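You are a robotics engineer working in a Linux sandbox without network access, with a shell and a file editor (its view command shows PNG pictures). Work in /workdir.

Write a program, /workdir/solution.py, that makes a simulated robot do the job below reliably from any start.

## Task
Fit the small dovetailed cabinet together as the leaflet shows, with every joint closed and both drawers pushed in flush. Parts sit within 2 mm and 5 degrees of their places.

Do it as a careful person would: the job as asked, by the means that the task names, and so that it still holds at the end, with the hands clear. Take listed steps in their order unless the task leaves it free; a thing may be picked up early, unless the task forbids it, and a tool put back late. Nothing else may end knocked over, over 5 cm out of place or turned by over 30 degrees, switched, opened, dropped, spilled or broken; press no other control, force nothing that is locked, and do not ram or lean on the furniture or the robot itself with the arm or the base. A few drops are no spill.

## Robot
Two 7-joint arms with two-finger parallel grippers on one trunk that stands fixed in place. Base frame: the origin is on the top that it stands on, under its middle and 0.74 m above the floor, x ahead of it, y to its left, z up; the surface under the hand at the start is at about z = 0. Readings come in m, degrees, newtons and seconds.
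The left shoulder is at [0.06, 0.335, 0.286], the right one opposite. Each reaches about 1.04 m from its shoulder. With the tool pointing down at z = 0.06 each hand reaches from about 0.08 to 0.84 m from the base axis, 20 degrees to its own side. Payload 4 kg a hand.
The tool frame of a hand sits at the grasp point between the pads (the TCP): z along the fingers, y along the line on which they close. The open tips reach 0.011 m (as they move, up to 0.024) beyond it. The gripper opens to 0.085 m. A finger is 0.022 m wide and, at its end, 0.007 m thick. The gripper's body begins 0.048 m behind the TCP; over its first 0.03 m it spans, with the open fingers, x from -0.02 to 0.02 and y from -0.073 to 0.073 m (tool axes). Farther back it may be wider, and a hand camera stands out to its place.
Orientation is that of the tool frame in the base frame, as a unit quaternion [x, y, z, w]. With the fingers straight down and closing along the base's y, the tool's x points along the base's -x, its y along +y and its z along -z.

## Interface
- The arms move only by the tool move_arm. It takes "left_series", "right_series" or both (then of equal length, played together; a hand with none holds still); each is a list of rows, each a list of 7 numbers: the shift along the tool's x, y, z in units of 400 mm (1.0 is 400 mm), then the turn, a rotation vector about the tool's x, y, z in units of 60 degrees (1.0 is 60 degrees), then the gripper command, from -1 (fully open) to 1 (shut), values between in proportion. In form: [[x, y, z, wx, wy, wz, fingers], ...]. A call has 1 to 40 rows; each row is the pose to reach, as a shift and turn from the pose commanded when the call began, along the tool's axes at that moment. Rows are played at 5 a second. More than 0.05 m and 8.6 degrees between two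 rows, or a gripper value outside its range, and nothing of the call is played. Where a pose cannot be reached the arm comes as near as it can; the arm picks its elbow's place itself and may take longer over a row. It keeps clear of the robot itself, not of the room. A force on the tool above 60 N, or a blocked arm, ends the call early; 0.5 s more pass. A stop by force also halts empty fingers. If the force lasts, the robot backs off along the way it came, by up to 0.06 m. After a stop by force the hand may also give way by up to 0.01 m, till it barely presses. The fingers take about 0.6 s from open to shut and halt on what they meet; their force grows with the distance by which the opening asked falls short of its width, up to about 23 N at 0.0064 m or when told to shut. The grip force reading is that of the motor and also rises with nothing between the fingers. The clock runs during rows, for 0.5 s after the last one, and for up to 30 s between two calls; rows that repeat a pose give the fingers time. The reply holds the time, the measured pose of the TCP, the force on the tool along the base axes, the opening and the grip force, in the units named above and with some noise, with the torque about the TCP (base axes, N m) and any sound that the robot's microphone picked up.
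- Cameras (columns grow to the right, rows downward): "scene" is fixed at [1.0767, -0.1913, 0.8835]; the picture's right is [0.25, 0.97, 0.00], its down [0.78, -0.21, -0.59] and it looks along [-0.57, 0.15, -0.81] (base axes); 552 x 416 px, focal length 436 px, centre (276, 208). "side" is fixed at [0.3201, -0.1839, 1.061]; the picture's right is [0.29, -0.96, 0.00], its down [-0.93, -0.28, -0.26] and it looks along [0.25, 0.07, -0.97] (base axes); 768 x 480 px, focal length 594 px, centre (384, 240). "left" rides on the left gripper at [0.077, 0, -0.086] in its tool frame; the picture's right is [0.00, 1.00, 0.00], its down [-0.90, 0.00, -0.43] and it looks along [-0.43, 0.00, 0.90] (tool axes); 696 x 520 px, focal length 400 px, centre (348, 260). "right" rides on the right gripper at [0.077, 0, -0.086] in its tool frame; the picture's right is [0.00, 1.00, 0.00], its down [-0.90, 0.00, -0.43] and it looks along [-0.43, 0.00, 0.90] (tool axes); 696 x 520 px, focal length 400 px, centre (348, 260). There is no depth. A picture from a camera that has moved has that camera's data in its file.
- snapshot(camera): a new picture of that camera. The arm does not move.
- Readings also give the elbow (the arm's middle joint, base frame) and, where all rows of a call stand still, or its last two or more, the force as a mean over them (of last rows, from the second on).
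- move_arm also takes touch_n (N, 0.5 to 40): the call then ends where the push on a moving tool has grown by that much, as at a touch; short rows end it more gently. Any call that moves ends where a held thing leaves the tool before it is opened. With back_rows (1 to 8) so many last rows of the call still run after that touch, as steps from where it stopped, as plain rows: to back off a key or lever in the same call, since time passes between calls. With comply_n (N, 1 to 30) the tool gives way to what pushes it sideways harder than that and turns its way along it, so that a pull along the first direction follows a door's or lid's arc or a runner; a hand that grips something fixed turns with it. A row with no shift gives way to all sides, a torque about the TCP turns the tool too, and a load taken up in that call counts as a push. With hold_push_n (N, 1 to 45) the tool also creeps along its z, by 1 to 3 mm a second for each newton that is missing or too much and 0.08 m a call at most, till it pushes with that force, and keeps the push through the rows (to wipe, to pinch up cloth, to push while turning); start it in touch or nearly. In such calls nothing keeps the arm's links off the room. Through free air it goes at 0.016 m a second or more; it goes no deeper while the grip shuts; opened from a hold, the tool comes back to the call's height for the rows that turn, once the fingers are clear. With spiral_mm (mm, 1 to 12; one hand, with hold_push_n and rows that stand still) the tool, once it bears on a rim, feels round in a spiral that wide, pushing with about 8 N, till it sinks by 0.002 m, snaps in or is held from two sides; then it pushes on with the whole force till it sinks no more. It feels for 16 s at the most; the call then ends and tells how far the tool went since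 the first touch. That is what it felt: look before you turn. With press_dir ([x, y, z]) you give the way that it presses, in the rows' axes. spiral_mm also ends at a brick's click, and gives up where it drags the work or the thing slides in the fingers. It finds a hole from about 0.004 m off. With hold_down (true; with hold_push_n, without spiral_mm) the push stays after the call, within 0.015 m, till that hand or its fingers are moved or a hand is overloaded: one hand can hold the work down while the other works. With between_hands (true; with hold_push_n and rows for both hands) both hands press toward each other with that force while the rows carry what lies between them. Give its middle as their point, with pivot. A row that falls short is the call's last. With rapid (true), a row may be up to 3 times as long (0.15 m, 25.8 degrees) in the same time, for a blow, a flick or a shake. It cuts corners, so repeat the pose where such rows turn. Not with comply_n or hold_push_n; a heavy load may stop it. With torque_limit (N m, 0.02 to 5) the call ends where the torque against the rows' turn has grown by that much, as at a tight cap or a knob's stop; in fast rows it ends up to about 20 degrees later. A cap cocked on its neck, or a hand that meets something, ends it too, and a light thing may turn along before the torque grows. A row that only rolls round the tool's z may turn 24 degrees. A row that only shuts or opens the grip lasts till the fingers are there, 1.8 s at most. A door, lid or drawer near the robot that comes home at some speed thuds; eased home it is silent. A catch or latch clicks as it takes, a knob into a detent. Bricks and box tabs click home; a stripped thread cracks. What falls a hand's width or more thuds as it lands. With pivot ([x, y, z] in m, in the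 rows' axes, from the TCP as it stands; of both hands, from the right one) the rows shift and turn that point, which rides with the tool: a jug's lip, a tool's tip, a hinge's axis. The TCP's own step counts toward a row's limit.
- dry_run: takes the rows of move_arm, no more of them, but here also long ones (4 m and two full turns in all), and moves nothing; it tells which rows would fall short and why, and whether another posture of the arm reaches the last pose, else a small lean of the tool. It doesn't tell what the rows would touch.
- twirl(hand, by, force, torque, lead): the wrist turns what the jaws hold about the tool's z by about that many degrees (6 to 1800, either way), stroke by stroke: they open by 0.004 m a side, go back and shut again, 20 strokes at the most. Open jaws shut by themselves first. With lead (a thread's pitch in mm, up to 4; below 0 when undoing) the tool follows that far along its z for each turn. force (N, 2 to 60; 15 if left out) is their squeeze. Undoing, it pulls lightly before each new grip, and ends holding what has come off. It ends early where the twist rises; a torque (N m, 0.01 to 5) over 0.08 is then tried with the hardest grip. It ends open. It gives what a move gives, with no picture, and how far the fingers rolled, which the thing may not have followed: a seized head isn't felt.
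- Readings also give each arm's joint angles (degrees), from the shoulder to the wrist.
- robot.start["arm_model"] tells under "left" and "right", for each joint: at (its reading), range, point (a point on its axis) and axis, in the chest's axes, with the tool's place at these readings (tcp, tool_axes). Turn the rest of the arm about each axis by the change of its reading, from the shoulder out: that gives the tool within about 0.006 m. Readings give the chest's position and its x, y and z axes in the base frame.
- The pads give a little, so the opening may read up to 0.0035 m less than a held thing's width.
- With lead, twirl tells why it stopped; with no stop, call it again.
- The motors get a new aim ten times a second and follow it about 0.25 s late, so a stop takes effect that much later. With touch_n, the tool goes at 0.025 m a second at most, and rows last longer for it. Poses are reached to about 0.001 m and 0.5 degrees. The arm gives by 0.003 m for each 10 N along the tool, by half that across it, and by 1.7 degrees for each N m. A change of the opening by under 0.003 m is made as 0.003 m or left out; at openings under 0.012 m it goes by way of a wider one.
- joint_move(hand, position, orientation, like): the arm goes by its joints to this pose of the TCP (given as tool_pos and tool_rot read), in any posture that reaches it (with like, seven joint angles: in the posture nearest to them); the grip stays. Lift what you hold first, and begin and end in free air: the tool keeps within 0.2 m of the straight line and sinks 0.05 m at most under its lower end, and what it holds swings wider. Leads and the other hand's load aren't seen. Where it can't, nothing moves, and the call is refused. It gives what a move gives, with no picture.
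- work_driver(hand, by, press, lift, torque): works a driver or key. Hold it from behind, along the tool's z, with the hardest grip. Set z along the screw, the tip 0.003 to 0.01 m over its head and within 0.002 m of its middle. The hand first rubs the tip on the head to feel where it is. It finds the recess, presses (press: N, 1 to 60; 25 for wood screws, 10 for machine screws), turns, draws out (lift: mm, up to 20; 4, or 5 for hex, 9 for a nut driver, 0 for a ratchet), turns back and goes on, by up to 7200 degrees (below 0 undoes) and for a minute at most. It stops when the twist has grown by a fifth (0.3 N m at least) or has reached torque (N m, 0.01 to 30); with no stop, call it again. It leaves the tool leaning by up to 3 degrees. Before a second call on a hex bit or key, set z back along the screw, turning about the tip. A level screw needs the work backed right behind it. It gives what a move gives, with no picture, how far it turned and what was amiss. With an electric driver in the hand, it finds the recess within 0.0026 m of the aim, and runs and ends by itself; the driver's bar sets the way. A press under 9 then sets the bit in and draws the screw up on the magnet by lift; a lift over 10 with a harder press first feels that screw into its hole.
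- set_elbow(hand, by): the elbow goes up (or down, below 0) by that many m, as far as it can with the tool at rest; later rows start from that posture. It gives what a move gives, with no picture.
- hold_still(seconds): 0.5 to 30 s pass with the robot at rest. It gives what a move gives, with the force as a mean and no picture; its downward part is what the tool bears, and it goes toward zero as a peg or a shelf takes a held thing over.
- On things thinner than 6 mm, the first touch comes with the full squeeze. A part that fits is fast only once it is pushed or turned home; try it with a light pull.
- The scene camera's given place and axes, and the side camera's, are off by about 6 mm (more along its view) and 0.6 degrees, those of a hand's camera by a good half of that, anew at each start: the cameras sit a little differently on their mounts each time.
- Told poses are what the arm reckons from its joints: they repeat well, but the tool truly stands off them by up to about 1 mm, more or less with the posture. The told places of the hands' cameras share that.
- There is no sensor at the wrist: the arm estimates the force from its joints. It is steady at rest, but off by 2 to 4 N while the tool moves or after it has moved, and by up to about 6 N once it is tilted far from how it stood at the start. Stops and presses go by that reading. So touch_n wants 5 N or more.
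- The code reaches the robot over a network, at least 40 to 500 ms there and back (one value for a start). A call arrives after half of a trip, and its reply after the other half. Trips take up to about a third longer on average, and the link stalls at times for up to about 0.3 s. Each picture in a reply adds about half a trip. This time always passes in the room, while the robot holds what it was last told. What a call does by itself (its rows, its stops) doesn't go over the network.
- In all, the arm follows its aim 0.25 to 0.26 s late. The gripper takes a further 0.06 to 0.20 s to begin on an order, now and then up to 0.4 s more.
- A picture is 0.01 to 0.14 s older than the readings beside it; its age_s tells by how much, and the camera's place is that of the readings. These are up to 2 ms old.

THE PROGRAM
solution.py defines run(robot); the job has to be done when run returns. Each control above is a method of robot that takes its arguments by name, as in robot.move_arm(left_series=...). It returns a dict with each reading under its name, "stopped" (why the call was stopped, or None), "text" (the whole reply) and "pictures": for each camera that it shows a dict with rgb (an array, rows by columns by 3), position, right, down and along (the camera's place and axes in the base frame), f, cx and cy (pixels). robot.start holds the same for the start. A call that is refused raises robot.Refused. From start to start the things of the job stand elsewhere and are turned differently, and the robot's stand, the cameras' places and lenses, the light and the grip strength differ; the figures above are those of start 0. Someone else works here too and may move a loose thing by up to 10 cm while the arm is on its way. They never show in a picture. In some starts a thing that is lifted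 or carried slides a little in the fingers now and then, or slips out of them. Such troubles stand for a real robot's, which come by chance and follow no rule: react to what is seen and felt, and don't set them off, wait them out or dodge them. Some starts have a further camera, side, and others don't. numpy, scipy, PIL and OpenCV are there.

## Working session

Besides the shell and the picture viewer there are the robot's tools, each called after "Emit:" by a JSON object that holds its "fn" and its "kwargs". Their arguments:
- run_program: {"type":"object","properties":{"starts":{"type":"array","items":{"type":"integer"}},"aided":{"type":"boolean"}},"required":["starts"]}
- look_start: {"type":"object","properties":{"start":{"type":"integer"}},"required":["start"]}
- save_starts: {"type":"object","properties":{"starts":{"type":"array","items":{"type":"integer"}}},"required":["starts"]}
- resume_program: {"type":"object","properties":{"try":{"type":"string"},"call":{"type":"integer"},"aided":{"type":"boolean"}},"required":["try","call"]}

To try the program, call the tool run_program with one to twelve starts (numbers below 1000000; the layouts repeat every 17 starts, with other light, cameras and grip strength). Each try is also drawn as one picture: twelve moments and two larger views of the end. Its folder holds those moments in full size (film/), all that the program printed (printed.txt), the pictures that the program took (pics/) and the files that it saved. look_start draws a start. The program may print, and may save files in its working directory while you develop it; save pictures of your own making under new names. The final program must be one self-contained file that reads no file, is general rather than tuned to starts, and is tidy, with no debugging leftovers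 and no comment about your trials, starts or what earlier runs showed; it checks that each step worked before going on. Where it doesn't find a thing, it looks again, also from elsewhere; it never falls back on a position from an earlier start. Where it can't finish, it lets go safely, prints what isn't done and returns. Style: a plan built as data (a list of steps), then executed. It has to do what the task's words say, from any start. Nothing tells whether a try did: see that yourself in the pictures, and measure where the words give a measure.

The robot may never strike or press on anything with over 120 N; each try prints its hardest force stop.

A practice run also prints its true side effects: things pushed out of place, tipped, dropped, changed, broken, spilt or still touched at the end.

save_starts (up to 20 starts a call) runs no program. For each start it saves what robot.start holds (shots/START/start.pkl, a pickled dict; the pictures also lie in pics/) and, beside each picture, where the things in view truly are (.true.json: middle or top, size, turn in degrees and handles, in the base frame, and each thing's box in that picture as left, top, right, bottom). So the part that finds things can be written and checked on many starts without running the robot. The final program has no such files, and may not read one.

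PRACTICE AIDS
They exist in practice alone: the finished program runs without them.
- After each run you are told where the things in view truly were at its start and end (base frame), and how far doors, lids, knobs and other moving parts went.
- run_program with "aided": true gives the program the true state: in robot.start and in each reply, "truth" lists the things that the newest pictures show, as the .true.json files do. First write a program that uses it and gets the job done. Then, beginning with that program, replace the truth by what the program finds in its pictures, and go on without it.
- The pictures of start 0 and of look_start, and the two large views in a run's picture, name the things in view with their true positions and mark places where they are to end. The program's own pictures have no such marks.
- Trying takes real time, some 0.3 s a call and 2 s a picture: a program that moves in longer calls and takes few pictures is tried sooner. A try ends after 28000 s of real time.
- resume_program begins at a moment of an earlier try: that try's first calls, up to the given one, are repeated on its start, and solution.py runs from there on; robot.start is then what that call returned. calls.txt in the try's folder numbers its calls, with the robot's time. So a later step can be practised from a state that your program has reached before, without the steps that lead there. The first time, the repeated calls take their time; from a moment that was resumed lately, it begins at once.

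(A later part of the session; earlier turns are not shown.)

```bash
cd /workdir; cat src/b_vision.py
```

```text
# --------------------------------------------------------------------------------- vision

CAMERA = pose(76.9, 0, -86.3, ry=-25.5) @ pose(rz=90)

# Upward faces against the table: mean and spread of log(red / green), log(blue / green) and log(green).
COLOURS = {
    TABLE: ((0, 0, 0), (.03, .04, .25)),
    WALNUT: ((.115, .095, -.42), (.04, .05, .18)),
    MAPLE: ((-.10, .08, .38), (.04, .04, .14)),
    CHERRY: ((.18, .02, -.17), (.045, .05, .16)),
    BLACK: ((-.08, .19, -.77), (.06, .08, .28)),
    OAK: ((-.04, .05, -.13), (.025, .03, .22)),
    PAPER: ((-.18, .24, .40), (.04, .04, .18)),
}
# How far those of a pale face may be off where it is too bright for the camera's red.
GLARE = np.array([-.14, .06, .1])

Group = namedtuple('Group', 'things frame spread')
Group.__doc__ = """Things that may be off together, and by how much along and about the axes of a frame."""


class Lens:
    """What a hand camera's told data leave out: how it sits on its mount, and the colour that it gives the table."""

    def __init__(self):
        self.mount, self.sightings, self.table_colour = np.eye(4), [], None

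    def learn(self, view):
        """Tell the mount from where a picture has the fully open fingers, till a few pictures have told it."""
        seen, shifts = Thing('fingers', view.hand), frame(np.mgrid[-16:17, -14:15, -16:17].reshape(3, -1).T[::2])
        if len(self.sightings) < 5 and hunt([view], seen, view.hand @ shifts, (5, 5, 5, 3, 3, 3), [], count=3) > 0.7:
            self.sightings.append(twist(inv(CAMERA) @ inv(seen.pose) @ view.pose))
            self.mount = pose(*np.median(self.sightings, axis=0))


class View:
    """A picture from a hand camera, and for each pixel the range up to which the robot is not in the way."""

    def __init__(self, picture, tool_point, lens):
        axes = rigid(np.array([picture[name] for name in ('right', 'down', 'along')]).T)
        self.hand = frame(tool_point, axes @ CAMERA[:3, :3].T)
        self.told, self.lens = self.hand @ CAMERA, lens
        self.focal, self.middle = picture['f'], np.array([picture['cx'], picture['cy']]) - 0.5
        self.rgb = np.asarray(picture['rgb'], np.float32) / 255
        self.light = cv2.GaussianBlur(self.rgb ** 2.2, (0, 0), 0.6)
        self.range = np.zeros(self.rgb.shape[:2], np.float32)
        self.range[5:-5, 5:-5] = np.inf

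    @property
    def pose(self):
        return self.told @ self.lens.mount

    def free(self):
        return self.range == np.inf

    def likeness(self):
        """For each material a picture of how well each pixel has its colour, from 0 to 1."""
        red, green, blue = np.log(cv2.GaussianBlur(self.rgb, (0, 0), 0.7) + 0.015).transpose(2, 0, 1)
        colour = np.dstack([red - green, blue - green, green])
        if self.lens.table_colour is None:
            shown, table = colour[self.free][::7], np.array([0.25, -0.32, -0.72])
            for width in (2, 2, 1.5, 1, 1):
                weights = np.exp(-np.square((shown - table) / (width * np.array([.06, .06, .5]))).sum(1))
                table = np.average(shown, axis=0, weights=weights + 1e-12)
            self.lens.table_colour = table
        glare, alike = ((self.rgb[..., :1] - 0.8) / 0.15).clip(0, 1) * GLARE, []
        for mean, spread in COLOURS.values():
            off = colour - self.lens.table_colour - mean
            off -= off.clip(glare.clip(None, 0), glare.clip(0, None)) * (mean[2] > 0)
            alike.append(np.exp(-np.square(off / spread).sum(2) / 8))
        alike = np.float32(alike)
        alike[PAPER] = cv2.morphologyEx(alike[PAPER], cv2.MORPH_CLOSE, np.ones((41, 41), np.uint8))
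        return alike

    def project(self, points):
        local = (points - self.pose[:3, 3]) @ self.pose[:3, :3]
        return local[..., :2] / np.maximum(local[..., 2:], 1) * self.focal + self.middle, local

    def rays(self, columns, rows):
        return unit(np.c_[(np.c_[columns, rows] - self.middle) / self.focal, np.ones(len(rows))]) @ self.pose[:3, :3].T

    def ranges(self, spheres):
        """For each pixel about how far away it meets one of the spheres."""
        centres, radii = spheres[:, :3] - self.pose[:3, 3], spheres[:, 3] * 1.1 + 1.5
        centres, radii = centres[outside := norm(centres, axis=1) > radii], radii[outside]
        height, width = self.range.shape
        rows, columns = np.mgrid[1:height + 1:3, 1:width + 1:3]
        along = self.rays(columns.ravel(), rows.ravel()) @ centres.T
        ranges = np.where(along > np.sqrt(np.square(centres).sum(1) - radii ** 2), along - radii, np.inf).min(1)
        return ranges.reshape(rows.shape).repeat(3, 0).repeat(3, 1)[:height, :width]

    def mask(self, own, window, others):
        """Mask out the camera's own arm but for a window in it, and what lies behind the rest of the robot."""
        covered = np.uint8(self.ranges(own) < np.inf)
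        cv2.fillConvexPoly(covered, self.project(window)[0].round().astype(np.int32), 0)
        self.range = np.where(covered, 0, np.minimum(self.range, self.ranges(others)))

    @staticmethod
    def pick(image, pixels):
        columns, rows = np.moveaxis((pixels + 0.5).astype(int), -1, 0)
        return image[rows.clip(0, image.shape[0] - 1), columns.clip(0, image.shape[1] - 1)]

    def sees(self, points, things):
        pixels, local = self.project(points)
        seen = (self.pick(self.range, pixels) > norm(local, axis=1)) & (points[:, 2] > -3)
        for thing in things:
            seen[seen] = ~thing.hides(points[seen], self.pose[:3, 3])
        return seen

    def share_of(self, material, points, things):
        """How well the points have a material's colour, or 0 if hardly any of them show."""
        seen = self.sees(points, things)
        return self.pick(self.likeness[material], self.project(points[seen])[0]).mean() if seen.mean() > 0.4 else 0

    def edges_in_sight(self, thing, things):
        """Indices of the thing's edge samples that show; of round parts only the outline does."""
        shape = thing.shape
        rays = unit((inv(thing.pose) @ self.pose)[:3, 3] - shape.edge)
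        facing = np.einsum('nfi,ni->nf', shape.flanks, rays)
        index = np.flatnonzero((~shape.rounded | (facing.prod(1) < 0)) & (abs((rays * unit(shape.stretch)).sum(1)) < 0.97))
        return index[self.sees(carry(thing.pose, shape.edge[index]), things)]

    def outline(self, thing, index):
        """Edge samples in the base frame and in the picture, their normals there, and their weights.

        A long edge counts for no more than a short one, since it is off as a whole if it is off at all.
        """
        points, line = carry(thing.pose, thing.shape.edge[index]), thing.shape.line[index]
        pixels = self.project(points)[0]
        stretch = self.project(points + thing.shape.stretch[index] @ thing.pose[:3, :3].T)[0] - pixels
        lengths = norm(stretch, axis=1)
        return points, pixels, unit(stretch)[:, ::-1] * (1, -1), lengths / np.bincount(line, lengths)[line].clip(20, None)

    def ridges(self):
        """For eight directions a picture of how near each pixel is to a clear edge with that normal, from 0 to 1."""
        shade = cv2.GaussianBlur(255 * self.rgb, (0, 0), 1)
        across, down, result = cv2.Sobel(shade, -1, 1, 0) / 8, cv2.Sobel(shade, -1, 0, 1) / 8, []
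        for angle in np.arange(8) * np.pi / 8:
            normal, along = (norm(across * np.cos(a) + down * np.sin(a), axis=2) for a in (angle, angle + np.pi / 2))
            clear = ((normal - 1.5 * along - 2) / 5).clip(0, 1).astype(np.float32)
            result.append(cv2.GaussianBlur(cv2.dilate(clear, np.ones((5, 5))), (0, 0), 2.5))
        return np.array(result)

    def rough_match(self, shape, poses):
        """For many poses of a shape at once, roughly what share of its edges the picture has."""
        index = np.random.default_rng(0).permutation(len(shape.edge))
        index = index[np.bincount(shape.line)[shape.line[index]] * np.linspace(0, 1, len(index)) < 3]
        edge, stretch, flanks = shape.edge[index], shape.stretch[index], shape.flanks[index]
        eyes = (inv(poses) @ self.pose)[:, :3, 3]
        facing = np.einsum('nfi,pi->pnf', flanks, eyes) > (flanks * edge[:, None]).sum(2)
        (pixels, local), (ends, _) = (self.project(carry(poses, points)) for points in (edge, edge + stretch))
        seen = np.where(shape.rounded[index], facing.sum(2) == 1, facing.any(2)) & (self.pick(self.range, pixels) > abs(local[..., 2]))
        turn = np.round(np.arctan2(*np.moveaxis((ends - pixels) * (-1, 1), -1, 0)) * 8 / np.pi).astype(int) % 8
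        columns, rows = np.moveaxis((pixels + 0.5).astype(int).clip(0, np.array(self.range.shape[::-1]) - 1), -1, 0)
        return (seen * self.ridges[turn, rows, columns]).sum(1) / (seen.sum(1) + 0.05 * len(index))

    def nearest_edges(self, pixels, normals, reach):
        """For each sample: how far along its normal the likeliest edge lies, and its strength."""
        steps = np.arange(-reach - 1, reach + 1.01, 0.5)
        profile = 0
        for aside in range(-2, 3):
            spots = (pixels + aside * normals[:, ::-1] * (1, -1))[:, None] + steps[:, None] * normals[:, None]
            profile = profile + cv2.remap(self.light, spots.astype(np.float32), None, cv2.INTER_CUBIC) / 5
        shade = 255 * profile.clip(0, None) ** (1 / 2.2)
        slope, strength = (norm(values[:, 2:] - values[:, :-2], axis=2) for values in (profile, shade))
        steps, rows = steps[1:-1], np.arange(len(pixels))
        peak = np.pad((slope[:, 1:-1] >= slope[:, :-2]) & (slope[:, 1:-1] > slope[:, 2:]), ((0, 0), (1, 1)))
        merit = peak * np.sqrt(strength) * np.exp(-(steps / reach) ** 2)
        best = merit.argmax(1).clip(1, len(steps) - 2)
        before, at, after = (slope[rows, best + k] for k in (-1, 0, 1))
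        offset = steps[best] + 0.25 * (before - after) / np.minimum(before - 2 * at + after, -1e-9)
        found = merit.max(1) > 0
        return offset * found, strength[rows, best] * found


def crowded(pixels, normals):
    """Which samples have a different edge so close beside them that the two blur together."""
    pairs = cKDTree(pixels).query_pairs(4., output_type='ndarray').T
    result = np.zeros(len(pixels), bool)
    for one, other in (pairs, pairs[::-1]):
        across = abs(((pixels[other] - pixels[one]) * normals[one]).sum(1))
        result[one[(across > 0.3) & (across < 3.2) & (abs((normals[one] * normals[other]).sum(1)) > 0.7)]] = True
    return result


def fit(views, groups, scenery, reaches=(8, 5, 3, 2, 2)):
    """Move the groups till the things' edges lie on the edges in the views."""
    things = list(dict.fromkeys(thing for group in groups for thing in group.things))
    blockers = list(dict.fromkeys(things + list(scenery)))
    spreads = [value for group in groups for value in group.spread]
    prior, total = 1 / np.square(spreads), np.zeros(len(spreads))
    for count, reach in enumerate(reaches):
        if count % 2 == 0:
            sight = {(view, thing): view.edges_in_sight(thing, blockers) for view in views for thing in things}
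        parts = [part for view in views for part in edge_equations(view, things, sight, groups, reach)]
        if not parts:
            return
        slopes, offsets, trust = (np.concatenate(values) for values in zip(*parts))
        change = np.zeros(len(total))
        for softness in np.linspace(reach, max(reach / 5, 0.35), 8):
            weighted = slopes.T * trust / (1 + ((offsets - slopes @ change) / softness) ** 2)
            change = np.linalg.solve(weighted @ slopes + np.diag(prior), weighted @ offsets - prior * total)
        total += change
        for index, group in enumerate(groups):
            motion = group.frame @ pose(*change[6 * index:6 * index + 6]) @ inv(group.frame)
            for thing in group.things:
                thing.pose = motion @ thing.pose


def edge_equations(view, things, sight, groups, reach):
    """How each unknown moves each edge sample along its normal, how far it should move, and its weight."""
    shown = [thing for thing in things if len(sight[view, thing])]
    if not shown:
        return
    owner = np.repeat(np.arange(len(shown)), [len(sight[view, thing]) for thing in shown])
    points, pixels, normals, weights = (np.concatenate(values) for values in
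                                        zip(*(view.outline(thing, sight[view, thing]) for thing in shown)))
    offsets, strength = view.nearest_edges(pixels, normals, reach)
    local = view.project(points)[1]
    pull = np.c_[normals, -(normals * local[:, :2]).sum(1) / local[:, 2]] * view.focal / local[:, 2:]
    columns = []
    for group in groups:
        member = np.array([thing in group.things for thing in shown])[owner, None]
        push = member * (pull @ view.pose[:3, :3].T @ group.frame[:3, :3])
        columns += [push, np.radians(np.cross(carry(inv(group.frame), points), push))]
    trust = 12 * weights * ((strength - 3) / 12).clip(0, 1) * np.where(crowded(pixels, normals), 0.1, 1)
    yield np.hstack(columns), offsets, trust


def placings(places):
    """Poses from rows of x, y, z, two tilts and a heading."""
    angles = np.radians(places[..., 3:])
    return frame(places[..., :3], spin(2, angles[..., 2]) @ spin(0, angles[..., 0]) @ spin(1, angles[..., 1]))


class Pattern:
    """The colours that some things show from above, in a level frame at their most telling patch."""

    def __init__(self, *things):
        points, normals, materials = (np.concatenate(values) for values in zip(*(
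            (carry(thing.pose, thing.shape.face), thing.shape.facing @ thing.pose[:3, :3].T, thing.shape.material)
            for thing in things)))
        up = (normals[:, 2] > 0.45) & (materials != OTHER)
        for thing in things:
            up[up] = ~thing.hides(points[up], 5000 * Z)
        points, normals, materials = points[up], normals[up], materials[up]
        self.key = next(material for material in (PAPER, WALNUT, CHERRY, BLACK, MAPLE) if material in materials)
        patch, slope = points[materials == self.key], unit(normals[materials == self.key].mean(0))
        anchor = patch[norm(patch - patch.mean(0), axis=1).argmin()]
        self.height, self.size = anchor[2], np.sqrt(np.linalg.eigvalsh(np.cov(patch.T)).clip(1, None))[1:]
        random, count = np.random.default_rng(0), int(50 + self.size[0])
        around = patch[random.integers(len(patch), size=5000)] + random.normal(0, 4 + self.size[0] / 8, (5000, 3))
        around -= np.outer((around - anchor) @ slope, slope)
        self.border = around[cKDTree(patch).query(around)[0] > 5 + self.size[0] / 15][:count] - anchor
        self.patches = [(material, random.permutation(points[materials == material])[:count] - anchor)
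                        for material in set(materials.tolist())]
        self.things, self.offset = things, frame(-anchor)

    def match(self, views, places):
        """How well the pictures have the pattern at each place, from 0 to 1."""
        poses, score = placings(places), 1
        for material, points in self.patches + [(None, self.border)]:
            points, agreed, shown = carry(poses, points), 0, 0
            for view in views:
                pixels = view.project(points)[0]
                alike = view.pick(view.likeness[self.key if material is None else material], pixels)
                free = view.pick(view.free, pixels)
                agreed, shown = agreed + free * (1 - alike if material is None else alike), shown + free
            share = np.where(shown, agreed / np.maximum(shown, 1), 0.03).sum(1) / np.where(shown, 1, 0.2).sum(1)
            score = score * share ** (1 if material in (None, self.key) else 0.5)
        return score

    def seeds(self, view, scenery, pitch, lift):
        """Points so far over the pattern's height where the picture has its telling colour."""
        rays = view.rays(*np.nonzero((view.likeness[self.key] > 0.35) & view.free)[::-1])
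        rays = rays[rays[:, 2] < -0.28]
        points = view.pose[:3, 3] + rays * ((self.height + lift - view.pose[2, 3]) / rays[:, 2:])
        points = points[np.unique(np.round(points[:, :2] / pitch), axis=0, return_index=True)[1]]
        return points[view.sees(points, scenery) & (norm(points, axis=1) < 1150)]

    def guesses(self, views, scenery, askew=False, count=5):
        """The things as they would stand at the best few distinct places: flat on the table, or else askew."""
        random, pitch = np.random.default_rng(0), max(2.5, self.size[0] / 4)
        seeds = np.vstack([self.seeds(view, scenery, pitch, lift) for view in views for lift in range(0, 1 + 72 * askew, 6)])
        for view in views if askew else ():
            seeds = seeds[view.pick(view.likeness[self.key] * view.free, view.project(seeds)[0]) > 0.2]
            seeds = seeds[view.sees(seeds - 3 * Z, scenery)]
        seeds = random.permutation(seeds)[:2000]
        headings = np.arange(0, 360, 15) + random.uniform(0, 15, (len(seeds), 1))
        places = np.c_[np.repeat(seeds, 24, axis=0), random.normal(0, 16 * askew, (headings.size, 2)), headings.ravel()]
        scores, scatter = self.match(views, places), (pitch, pitch, pitch * askew, 8 * askew, 8 * askew, 7)
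        for _ in range(count):
            if scores.max(initial=0) < 0.05:
                return
            best = places[scores.argmax()]
            scores[(norm((places - best)[:, :3], axis=1) < 3 * pitch + self.size[1] / 2)
                   & (np.cos(np.radians(places[:, 5] - best[5])) > 0.8)] = 0
            for scale in np.repeat((1.5, 1, 0.6, 0.35, 0.2), 1 + askew):
                tries = best + scale * random.normal(0, scatter, (200, 6))
                best = tries[self.match(views, tries).argsort()[-8:]].mean(0)
            yield [Thing(thing.kind, placings(best) @ self.offset @ thing.pose, None if askew else thing.pose) for thing in self.things]


def edge_evidence(views, things, scenery):
    """How many of the things' edges the pictures confirm, and how many are in sight."""
    blockers, confirmed, shown = list(dict.fromkeys(things + scenery)), 0, 0.5
    for view, thing in itertools.product(views, things):
        if len(index := view.edges_in_sight(thing, blockers)):
            _, pixels, normals, weights = view.outline(thing, index)
            offsets, strength = view.nearest_edges(pixels, normals, 2)
            confirmed += weights @ (((strength - 3) / 6).clip(0, 1) * np.exp(-(offsets / 1.2) ** 2))
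            shown += weights.sum()
    return confirmed, shown


def edge_grade(views, things, scenery):
    return np.divide(*edge_evidence(views, things, scenery))


def hunt(views, thing, poses, spread, scenery, count=8, pivot=None):
    """Put the thing at the one of many poses that the views confirm best once it is fitted; returns that grade.

    Of poses that look alike, the one nearest to where the thing was wins.
    """
    def remoteness(at):
        return 0.004 * norm(carry(at, landmarks) - was, axis=-1).mean(-1)

    landmarks = np.array([thing.shape.low, thing.shape.high, thing.shape.low * (1, -1, 1)])
    was = carry(thing.pose, landmarks)
    scores = np.concatenate([sum(view.rough_match(thing.shape, batch) for view in views)
                             for batch in np.array_split(poses, len(poses) // 1000 + 1)]) - remoteness(poses)
    corners, found = carry(poses, landmarks), []
    for _ in range(count):
        best = scores.argmax()
        scores[abs(corners - corners[best]).max((1, 2)) < 3] = -np.inf
        thing.pose = poses[best]
        fit(views, [Group([thing], frame(thing.centre) if pivot is None else pivot, spread)], scenery)
        found.append((edge_grade(views, [thing], scenery), thing.pose))
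    grade, thing.pose = max(found, key=lambda entry: entry[0] - remoteness(entry[1]))
    return grade


def tilt_to_fit(views, thing, grade, scenery):
    """Let a thing lie askew if the views confirm that clearly better than its grade so far; returns the grade then."""
    level = thing.pose
    fit(views, [Group([thing], frame(thing.centre), (4, 4, 3, 8, 8, 5))], scenery, (8, 5, 3, 2, 2))
    if (askew := edge_grade(views, [thing], scenery)) > grade + 0.1:
        thing.rest = None
        return askew
    thing.pose = level
    return grade


def mouth_contrast(view, at, mouth, scenery):
    """How clearly there is a groove's mouth at this pose, where 1 or more is sure; None if that place does not show."""
    patch, colours = np.array(list(itertools.product((-1, 0, 1), repeat=2))) * mouth.size, []
    if unit(view.pose[:3, 3] - at[:3, 3]) @ at[:3, 2] < 0.45:
        return None
    for middle in ((0, 0), *mouth.beside):
        points = carry(at, np.insert(patch + middle, 2, 0, axis=1))
        if not view.sees(points + 0.3 * at[:3, 2], scenery).all():
            return None
        pixels = view.project(points)[0][None].astype(np.float32)
        colours.append(np.log(cv2.remap(view.light, pixels, None, cv2.INTER_LINEAR).mean((0, 1)) ** (1 / 2.2) + 0.08))
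    red, green, _ = (np.array(colours[1:]) - colours[0]).T
    return np.hypot(green, 2.5 * (green - red)).min() / mouth.contrast


def colour_grade(views, things, scenery):
    """How well the things' upward faces have their colours, material by material, and how much around them is table."""
    blockers, own, around = list(dict.fromkeys(things + scenery)), [], []
    ring = things[0].centre * (1, 1, 0) + np.insert(circle(0, 0, norm(things[0].shape.high) + 15), 2, 0, axis=1)
    for view in views:
        alike = view.likeness.transpose(1, 2, 0)
        around += list(view.pick(alike, view.project(ring[view.sees(ring, blockers)])[0])[:, [TABLE, OAK]].max(1))
        for thing in things:
            up = (thing.shape.facing @ thing.pose[2, :3] > 0.45) & (thing.shape.material != OTHER)
            up[up] = view.sees(carry(thing.pose, thing.shape.face[up]), blockers)
            pixels, materials = view.project(carry(thing.pose, thing.shape.face[up]))[0], thing.shape.material[up]
            own += zip(materials, view.pick(alike, pixels)[np.arange(len(pixels)), materials])
    materials, likeness = np.reshape(own, (-1, 2)).T
    counts, sums = (np.bincount(materials.astype(int), weights, OTHER) for weights in (None, likeness))
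    return (np.exp(np.average(np.log((sums + 1) / (counts + 2)), weights=counts.clip(1e-6, 40))),
            (sum(around) + 0.5) / (len(around) + 1))


Find = namedtuple('Find', 'support grade things')
Find.__doc__ = """Things as pictures seem to show them: by how many more edges speak for it than against, and by what share."""


def finds(patterns, views, scenery, askew=False, spread=(8, 8, 4, .5, .5, 5)):
    """Each way in which one of the patterns might be in the views."""
    def judged(things):
        (confirmed, shown), (own, around) = edge_evidence(views, things, scenery), colour_grade(views, things, scenery)
        confirmed *= min(1, own / 0.7) * min(1, around / 0.4) * (things[0].overlap(scenery) < 0.35)
        return Find(confirmed - 0.4 * shown, confirmed / shown, [copy.copy(thing) for thing in things])

    shakes = placings(np.random.default_rng(0).normal(0, (2.5, 2.5, 2.5, 5, 5, 5), (2000, 6)))
    for pattern in patterns:
        for things in pattern.guesses(views, scenery, askew):
            if askew:
                hunt(views, things[0], things[0].pose @ shakes, (3, 3, 3, 5, 5, 5), scenery, count=2)
                yield judged(things)
            elif not any(other.surrounds(things[0].centre) for other in scenery):
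                for reaches in ((4, 3, 2), (14, 10, 6, 3, 2)):
                    fit(views, [Group(things, frame(things[0].centre), spread)], scenery, reaches)
                    yield judged(things)


def best_of(candidates, least=0.6):
    """The things of the best supported find that has at least this grade, or None."""
    best = max((find for find in candidates if find.grade > least), key=lambda find: find.support, default=None)
    return best and best.things
```

```bash
cd /workdir; cat src/a_shapes.py
```

```text
"""Fit the dovetailed cabinet together with two arms and their hand cameras.

Lengths are in mm, angles in degrees, forces in N and poses are 4 x 4 matrices in the base frame.
The cabinet's own axes are x along its length, y toward its back and z up.
"""
import contextlib
import copy
import functools
import itertools
from collections import Counter, namedtuple

import cv2
import numpy as np
from numpy.linalg import inv, norm
from scipy.sparse.csgraph import dijkstra
from scipy.spatial import cKDTree
from scipy.spatial.transform import Rotation


class Trouble(Exception):
    """An action could not be done or did not have its effect."""


class Refusal(Trouble):
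    """The robot would not begin a move."""


def first(candidates):
    """The first candidate that is something, or None."""
    return next(filter(None, candidates), None)


# ---------------------------------------------------------------------------------- poses

X, Y, Z = np.eye(3)


def frame(position, axes=np.eye(3)):
    result = np.zeros(np.broadcast_shapes(np.shape(position)[:-1], np.shape(axes)[:-2]) + (4, 4))
    result[..., :3, :3], result[..., :3, 3], result[..., 3, 3] = axes, position, 1
    return result


def pose(x=0., y=0., z=0., rx=0., ry=0., rz=0.):
    return frame((x, y, z), Rotation.from_rotvec((rx, ry, rz), degrees=True).as_matrix())


def twist(motion):
    """The six numbers that pose() turns into this motion."""
    return np.r_[motion[:3, 3], Rotation.from_matrix(motion[:3, :3]).as_rotvec(degrees=True)]


def gap(one, other):
    """Distance and angle between two poses."""
    change = twist(inv(one) @ other)
    return norm(change[:3]), norm(change[3:])


def carry(motion, points):
    return points @ np.swapaxes(motion[..., :3, :3], -1, -2) + motion[..., None, :3, 3]


def unit(vectors):
    return vectors / np.maximum(norm(vectors, axis=-1, keepdims=True), 1e-9)


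def spin(axis, angles):
    """Rotations about a coordinate axis by angles in radians."""
    i, j = (axis + 1) % 3, (axis + 2) % 3
    result = np.zeros(np.shape(angles) + (3, 3))
    result[..., axis, axis] = 1
    result[..., i, i] = result[..., j, j] = np.cos(angles)
    result[..., j, i], result[..., i, j] = np.sin(angles), -np.sin(angles)
    return result


def rigid(axes):
    return Rotation.from_matrix(axes).as_matrix()


def heading_of(direction):
    return np.degrees(np.arctan2(direction[1], direction[0]))


HALF_TURNS = [pose(), pose(rz=180), pose(rx=180), pose(ry=180)]


# --------------------------------------------------------------------------------- shapes

TABLE, WALNUT, MAPLE, CHERRY, BLACK, OAK, PAPER, OTHER = range(8)


class Prism:
    """A convex solid through some outlines, each given with its level along one axis."""

    def __init__(self, sections, material, axis=2, rounded=False):
        count, bands = len(sections[0][1]), len(sections) - 1
        self.corners = np.vstack([np.insert(np.array(outline, float), axis, level, axis=1) for level, outline in sections])
        self.material, self.rounded, self.faces, self.edges = material, rounded, [], []
        for base, i in itertools.product(range(0, bands * count, count), range(count)):
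            a, b = base + i, base + (i + 1) % count
            self.faces.append([a, b, b + count, a + count])
            self.edges += [(a, b, a, a - count if base else -2), (b, b + count, a, b)]
        self.edges += [(a + count, b + count, a, -1) for a, b, *_ in self.faces[-count:]]
        self.faces += [list(range(count)), list(range(-count, 0))]
        a, b, c = self.corners[[face[:3] for face in self.faces]].transpose(1, 0, 2)
        normals = unit(np.cross(b - a, c - a))
        normals *= np.sign((normals * (a - self.corners.mean(0))).sum(1))[:, None]
        self.planes = np.c_[normals, (normals * a).sum(1)]

    def edge_samples(self, step):
        """For each sample its place, the stretch of edge that it stands for, and the normals on either side."""
        for number, (a, b, one, other) in enumerate(self.edges):
            start, whole = self.corners[a], self.corners[b] - self.corners[a]
            count = int(max(norm(whole) / step + 1, 0 if self.rounded else min(norm(whole), 4)))
            for share in (np.arange(count) + 0.5) / count:
                yield (start + share * whole, whole / count, self.planes[one, :3], self.planes[other, :3]), number

    def face_samples(self, step):
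        for index, face in enumerate(self.faces):
            corners, normal = self.corners[face], self.planes[index, :3]
            axes = np.array([unit(corners[1] - corners[0]), np.cross(normal, unit(corners[1] - corners[0]))])
            others = np.delete(self.planes, index, axis=0)
            for offset in itertools.product(*(spaced(size - 2, step) for size in np.ptp(corners @ axes.T, axis=0))):
                point = corners.mean(0) + offset @ axes
                if (others[:, :3] @ point < others[:, 3] - 0.1).all():
                    yield point, normal


def spaced(length, step):
    count = max(1, int(length / step) + 1)
    return (np.arange(count) - (count - 1) / 2) * step


def drawn_out(outline, levels, material, **options):
    return Prism([(level, outline) for level in levels], material, **options)


def block(xs, ys, zs, material):
    return drawn_out([(xs[0], ys[0]), (xs[1], ys[0]), (xs[1], ys[1]), (xs[0], ys[1])], zs, material)


def circle(u, v, radius):
    return [(u + radius * np.cos(a), v + radius * np.sin(a)) for a in np.radians(np.arange(15, 360, 30))]


def both(half):
    return -half, half


class Shape:
    """Prisms joined into one body, with sample points on its creases and on its faces."""

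    def __init__(self, prisms, step=2., boxes=None):
        most = max(len(prism.planes) for prism in prisms)
        self.planes = np.array([np.resize(prism.planes, (most, 4)) for prism in prisms])
        self.boxes = np.array(boxes or [(prism.corners.min(0), prism.corners.max(0)) for prism in prisms])
        self.corners = np.vstack([prism.corners for prism in prisms])
        self.low, self.high = self.boxes[:, 0].min(0), self.boxes[:, 1].max(0)
        self.materials = np.array([prism.material for prism in prisms])

        edges = [(sample, number * len(prisms) + index, prism.rounded)
                 for index, prism in enumerate(prisms) for sample, number in prism.edge_samples(step)]
        samples, line, rounded = (np.array(values) for values in zip(*edges))
        point, stretch, one, other = samples.transpose(1, 0, 2)
        along = unit(stretch)
        ring = np.array([self.material_at(point + 0.1 * (np.cos(a) * one + np.sin(a) * np.cross(along, one)))
                         for a in np.radians(np.arange(22.5, 360, 45))])
        air = (ring < 0).sum(0)
        flat = (air == 4) & ((ring == ring.max(0)).sum(0) == 4) & ~rounded
        keep = (air > 0) & (air < 8) & ~flat
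        self.edge, self.stretch, self.line, self.rounded = point[keep], stretch[keep], line[keep], rounded[keep]
        self.flanks = np.stack([one, other], axis=1)[keep]

        faces = [(sample, prism.material) for prism in prisms for sample in prism.face_samples(2 * step)]
        point, normal = np.array([sample for sample, _ in faces]).transpose(1, 0, 2)
        keep = self.material_at(point + 0.01 * normal) < 0
        self.face, self.facing = point[keep], normal[keep]
        self.material = np.array([material for _, material in faces])[keep]

    def material_at(self, points):
        inside = (np.einsum('spi,ni->nsp', self.planes[..., :3], points) < self.planes[..., 3]).all(2)
        return np.where(inside, self.materials, -1).max(1)

    def hides(self, points, eye):
        """Which points the body hides from an eye, all in its own frame."""
        rays, centre = eye - points, (self.low + self.high) / 2
        share = (((centre - points) * rays).sum(1) / (rays * rays).sum(1)).clip(0, 1)
        near = norm(points + share[:, None] * rays - centre, axis=1) < norm(self.high - centre)
        normals, offsets = self.planes[..., :3], self.planes[..., 3] - 0.05
        heights = offsets - np.einsum('spi,ni->nsp', normals, points[near])
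        slopes = normals @ eye - offsets + heights + 1e-9
        enter = np.where(slopes < 0, heights / slopes, 0).max(2).clip(0, None)
        leave = np.where(slopes > 0, heights / slopes, 1).min(2).clip(None, 1)
        near[near] = (leave - enter > 1e-4).any(1)
        return near


class Wires:
    """Bare edges that show from wherever the x axis points."""

    def __init__(self, lines, count=10):
        self.line = np.repeat(np.arange(len(lines)), count)
        self.stretch = (lines[self.line, 1] - lines[self.line, 0]) / count
        self.edge = lines[self.line, 0] + self.stretch * (np.arange(len(self.line))[:, None] % count + 0.5)
        self.rounded, self.flanks = self.line < 0, np.tile(X, (len(self.line), 2, 1))
        self.low, self.high = self.edge.min(0), self.edge.max(0)

    @staticmethod
    def hides(points, eye):
        return np.zeros(len(points), bool)


def fingers():
    """The sharp edges of the fully open fingers in the tool frame: those of the metal's side, and two of the pad."""
    lines = np.array([[(11, y, -25), (11, y, 6)] for y in (44.14, 49.16)] + [[(11, 44.8, z), (11, 48.5, z)] for z in (-27, 7)]
                     + [[(-11, 42.6, -25), (-11, 42.6, 2)], [(-6, 42.6, 10.48), (8, 42.6, 10.48)]])
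    return np.vstack([lines, lines * (1, -1, 1)])


def board(groove_floor):
    """Bottom or top: a walnut board with two tails at each end and a groove that stops short of the back."""
    prisms = [block(both(4.55), (19.55, 30), both(5), WALNUT), block(both(4.55), (-30, 19.55), groove_floor, WALNUT)]
    for sx in both(1):
        prisms.append(block((sx * 4.55, sx * 59.6), both(30), both(5), WALNUT))
        for sy in both(1):
            tail = np.array([(59.6, 6.05), (70, 4.25), (70, 25.75), (59.6, 24.05)]) * (sx, sy)
            prisms.append(drawn_out(tail, both(5), WALNUT))
    return prisms


def holes(y, top):
    return [drawn_out(circle(x, y, 3.5), (top - 1, top + 0.02), OTHER) for x in both(22)]


def side():
    prisms = [block(both(5), (-30, 19.45), both(19.9), MAPLE), block(both(5), (24.1, 30), both(19.9), MAPLE),
              block((-0.9, 5), (19.45, 24.1), both(19.9), MAPLE)]
    for heights in ((19.9, 29.65), (-29.65, -19.9)):
        prisms.append(drawn_out([(-5, -5.45), (5, -3.8), (5, 3.8), (-5, 5.45)], heights, MAPLE))
        prisms += [drawn_out([(-5, s * 24.6), (5, s * 26.1), (5, s * 30), (-5, s * 30)], heights, MAPLE) for s in both(1)]
    return prisms


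def drawer():
    prisms = [block(both(27.55), (-18, -12.15), both(19.5), CHERRY), block(both(23.55), (26.3, 30), both(19.5), MAPLE),
              block(both(23.55), (-12.15, 26.3), (-19.5, -18), MAPLE), block(both(23.55), (-12.15, 26.3), (-18, -15.5), OTHER),
              drawn_out(circle(0, 0, 6.1), (-30.4, -25), OTHER, axis=1, rounded=True),
              drawn_out(circle(0, 0, 2.3), (-25, -18), OTHER, axis=1, rounded=True)]
    for s in both(1):
        wall = [(s * 27.25, -12.15), (s * 27.25, 29), (s * 26.25, 30), (s * 23.55, 30), (s * 23.55, -12.15)]
        prisms.append(drawn_out(wall, both(19.5), MAPLE))
    return prisms


def handle():
    def section(radius):
        centres = [(3, 11.5), (-3, 11.5), (-3, 7.5), (3, 7.5)]
        return [(y + radius * np.cos(a), z + radius * np.sin(a)) for quarter, (y, z) in enumerate(centres)
                for a in np.radians(90 * quarter + np.array([0, 30, 60, 90]))]

    ends = [(-36, 0.3), (-35.6, 1.5), (-34.5, 2.6), (-33, 3)]
    prisms = [Prism([(x, section(radius)) for x, radius in ends + [(-x, radius) for x, radius in ends[::-1]]],
                    BLACK, axis=0, rounded=True)]
    for x in both(22):
        prisms += [Prism([(-7.3, circle(x, 0, 5.55)), (4.5, circle(x, 0, 4.5))], BLACK, rounded=True),
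                   drawn_out(circle(x, 0, 2.9), (-14.5, -7.3), MAPLE, rounded=True)]
    return prisms


def jig():
    stops = [block((s * 71.3, s * 84.6), both(18.2), (9, 15), MAPLE) for s in both(1)]
    return stops + [block(both(100.5), both(60.5), (0, 9), OAK), block(both(42.3), (31.3, 44.6), (9, 15), MAPLE)]


def leaflet():
    return [drawn_out([(-96.5, 0), (-94.5, 0), (59, 265), (57, 265)], both(210), PAPER, axis=0)]


SHAPES = {
    'fingers': Wires(fingers()),
    'jig': Shape(jig()),
    'wide rack': Shape([block(both(80), both(42), (0, 18), OAK)]),
    'long rack': Shape([block(both(80), (-64, 20), (0, 18), OAK)] + holes(-44, 18)),
    'leaflet': Shape(leaflet(), step=6., boxes=[[(-210, -97 + 0.58 * z, 0), (210, 97, z + 15)] for z in range(0, 265, 15)]),
    'wall': Shape([block(both(2000), (0, 500), both(2000), OTHER)], step=2000.),
    'bottom': Shape(board((-5, 1.65))),
    'side': Shape(side()),
    'back panel': Shape([block(both(63.5), both(1.9), both(19.85), CHERRY)]),
    'divider': Shape([block(both(3.85), both(24.3), both(22.8), CHERRY)]),
    'top': Shape(board((-1.65, 5)) + holes(0, 5)),
    'handle': Shape(handle()),
    'drawer': Shape(drawer()),
}


Mouth = namedtuple('Mouth', 'frame size beside contrast')
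Mouth.__doc__ = """Where a groove comes out of a face: a frame with z outward, the half size of a patch there,
where wood lies beside it, and by how much the two differ at least."""

MOUTHS = {
    'top': [Mouth(pose(y=-30, z=-3.2, rx=90), (2.5, 0.4), ((-10, 0), (10, 0)), 0.2)],
    'side': [Mouth(pose(ry=turn) @ pose(s * 3, 21.6, 19.9), (0.9, 1), ((-s * 5.5, 0), (0, -6)), 0.45) for s, turn in ((-1, 0), (1, 180))],
}


class Thing:
    """Something on the table. Its rest is a pose in which it lies level, wherever that is, or None if it lies askew.

    It may stand in a fixture. A fitted part has a home in the cabinet, and the jig as its fixture unless it is crooked.
    A doubtful thing may have been moved, a lost one has been, and of one that is not oriented it is not known yet
    which way its groove runs.
    """

    def __init__(self, kind, at, rest=np.eye(4)):
        self.kind, self.shape, self.pose, self.rest = kind, SHAPES[kind], at, rest
        self.fixture = self.home = self.origin = None
        self.doubtful, self.lost, self.oriented = False, False, kind not in MOUTHS

    def lose(self):
        self.doubtful, self.lost, self.oriented = True, True, self.kind not in MOUTHS
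        self.rest = self.fixture = self.home = None

    @property
    def centre(self):
        return self.pose[:3, 3]

    def surrounds(self, point):
        local = carry(inv(self.pose), point)
        return ((local > self.shape.boxes[:, 0].min(0) - 3) & (local < self.shape.boxes[:, 1].max(0) + 3)).all()

    @contextlib.contextmanager
    def moved_to(self, at):
        """Think of the thing as lying somewhere else for a while."""
        real, self.pose = self.pose, at
        try:
            yield
        finally:
            self.pose = real

    def hides(self, points, eye):
        local = carry(inv(self.pose), np.vstack([points, eye]))
        return self.shape.hides(local[:-1], local[-1])

    def overlap(self, others):
        """The share of its surface that would lie inside other things or under the table."""
        points = carry(self.levelled(), self.shape.face - 1.5 * self.shape.facing)[::3]
        inside = points[:, 2] < -1
        for other in others:
            inside |= other.shape.material_at(carry(inv(other.pose), points)) >= 0
        return inside.mean()

    def levelled(self):
        """Its pose without any error in height and tilt."""
        if self.rest is None:
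            return self.pose
        axes = (self.pose @ inv(self.rest))[:3, :3]
        heading = np.degrees(np.arctan2(axes[1, 0] - axes[0, 1], axes[0, 0] + axes[1, 1]))
        return frame((*self.centre[:2], self.rest[2, 3]), (pose(rz=heading) @ self.rest)[:3, :3])
```

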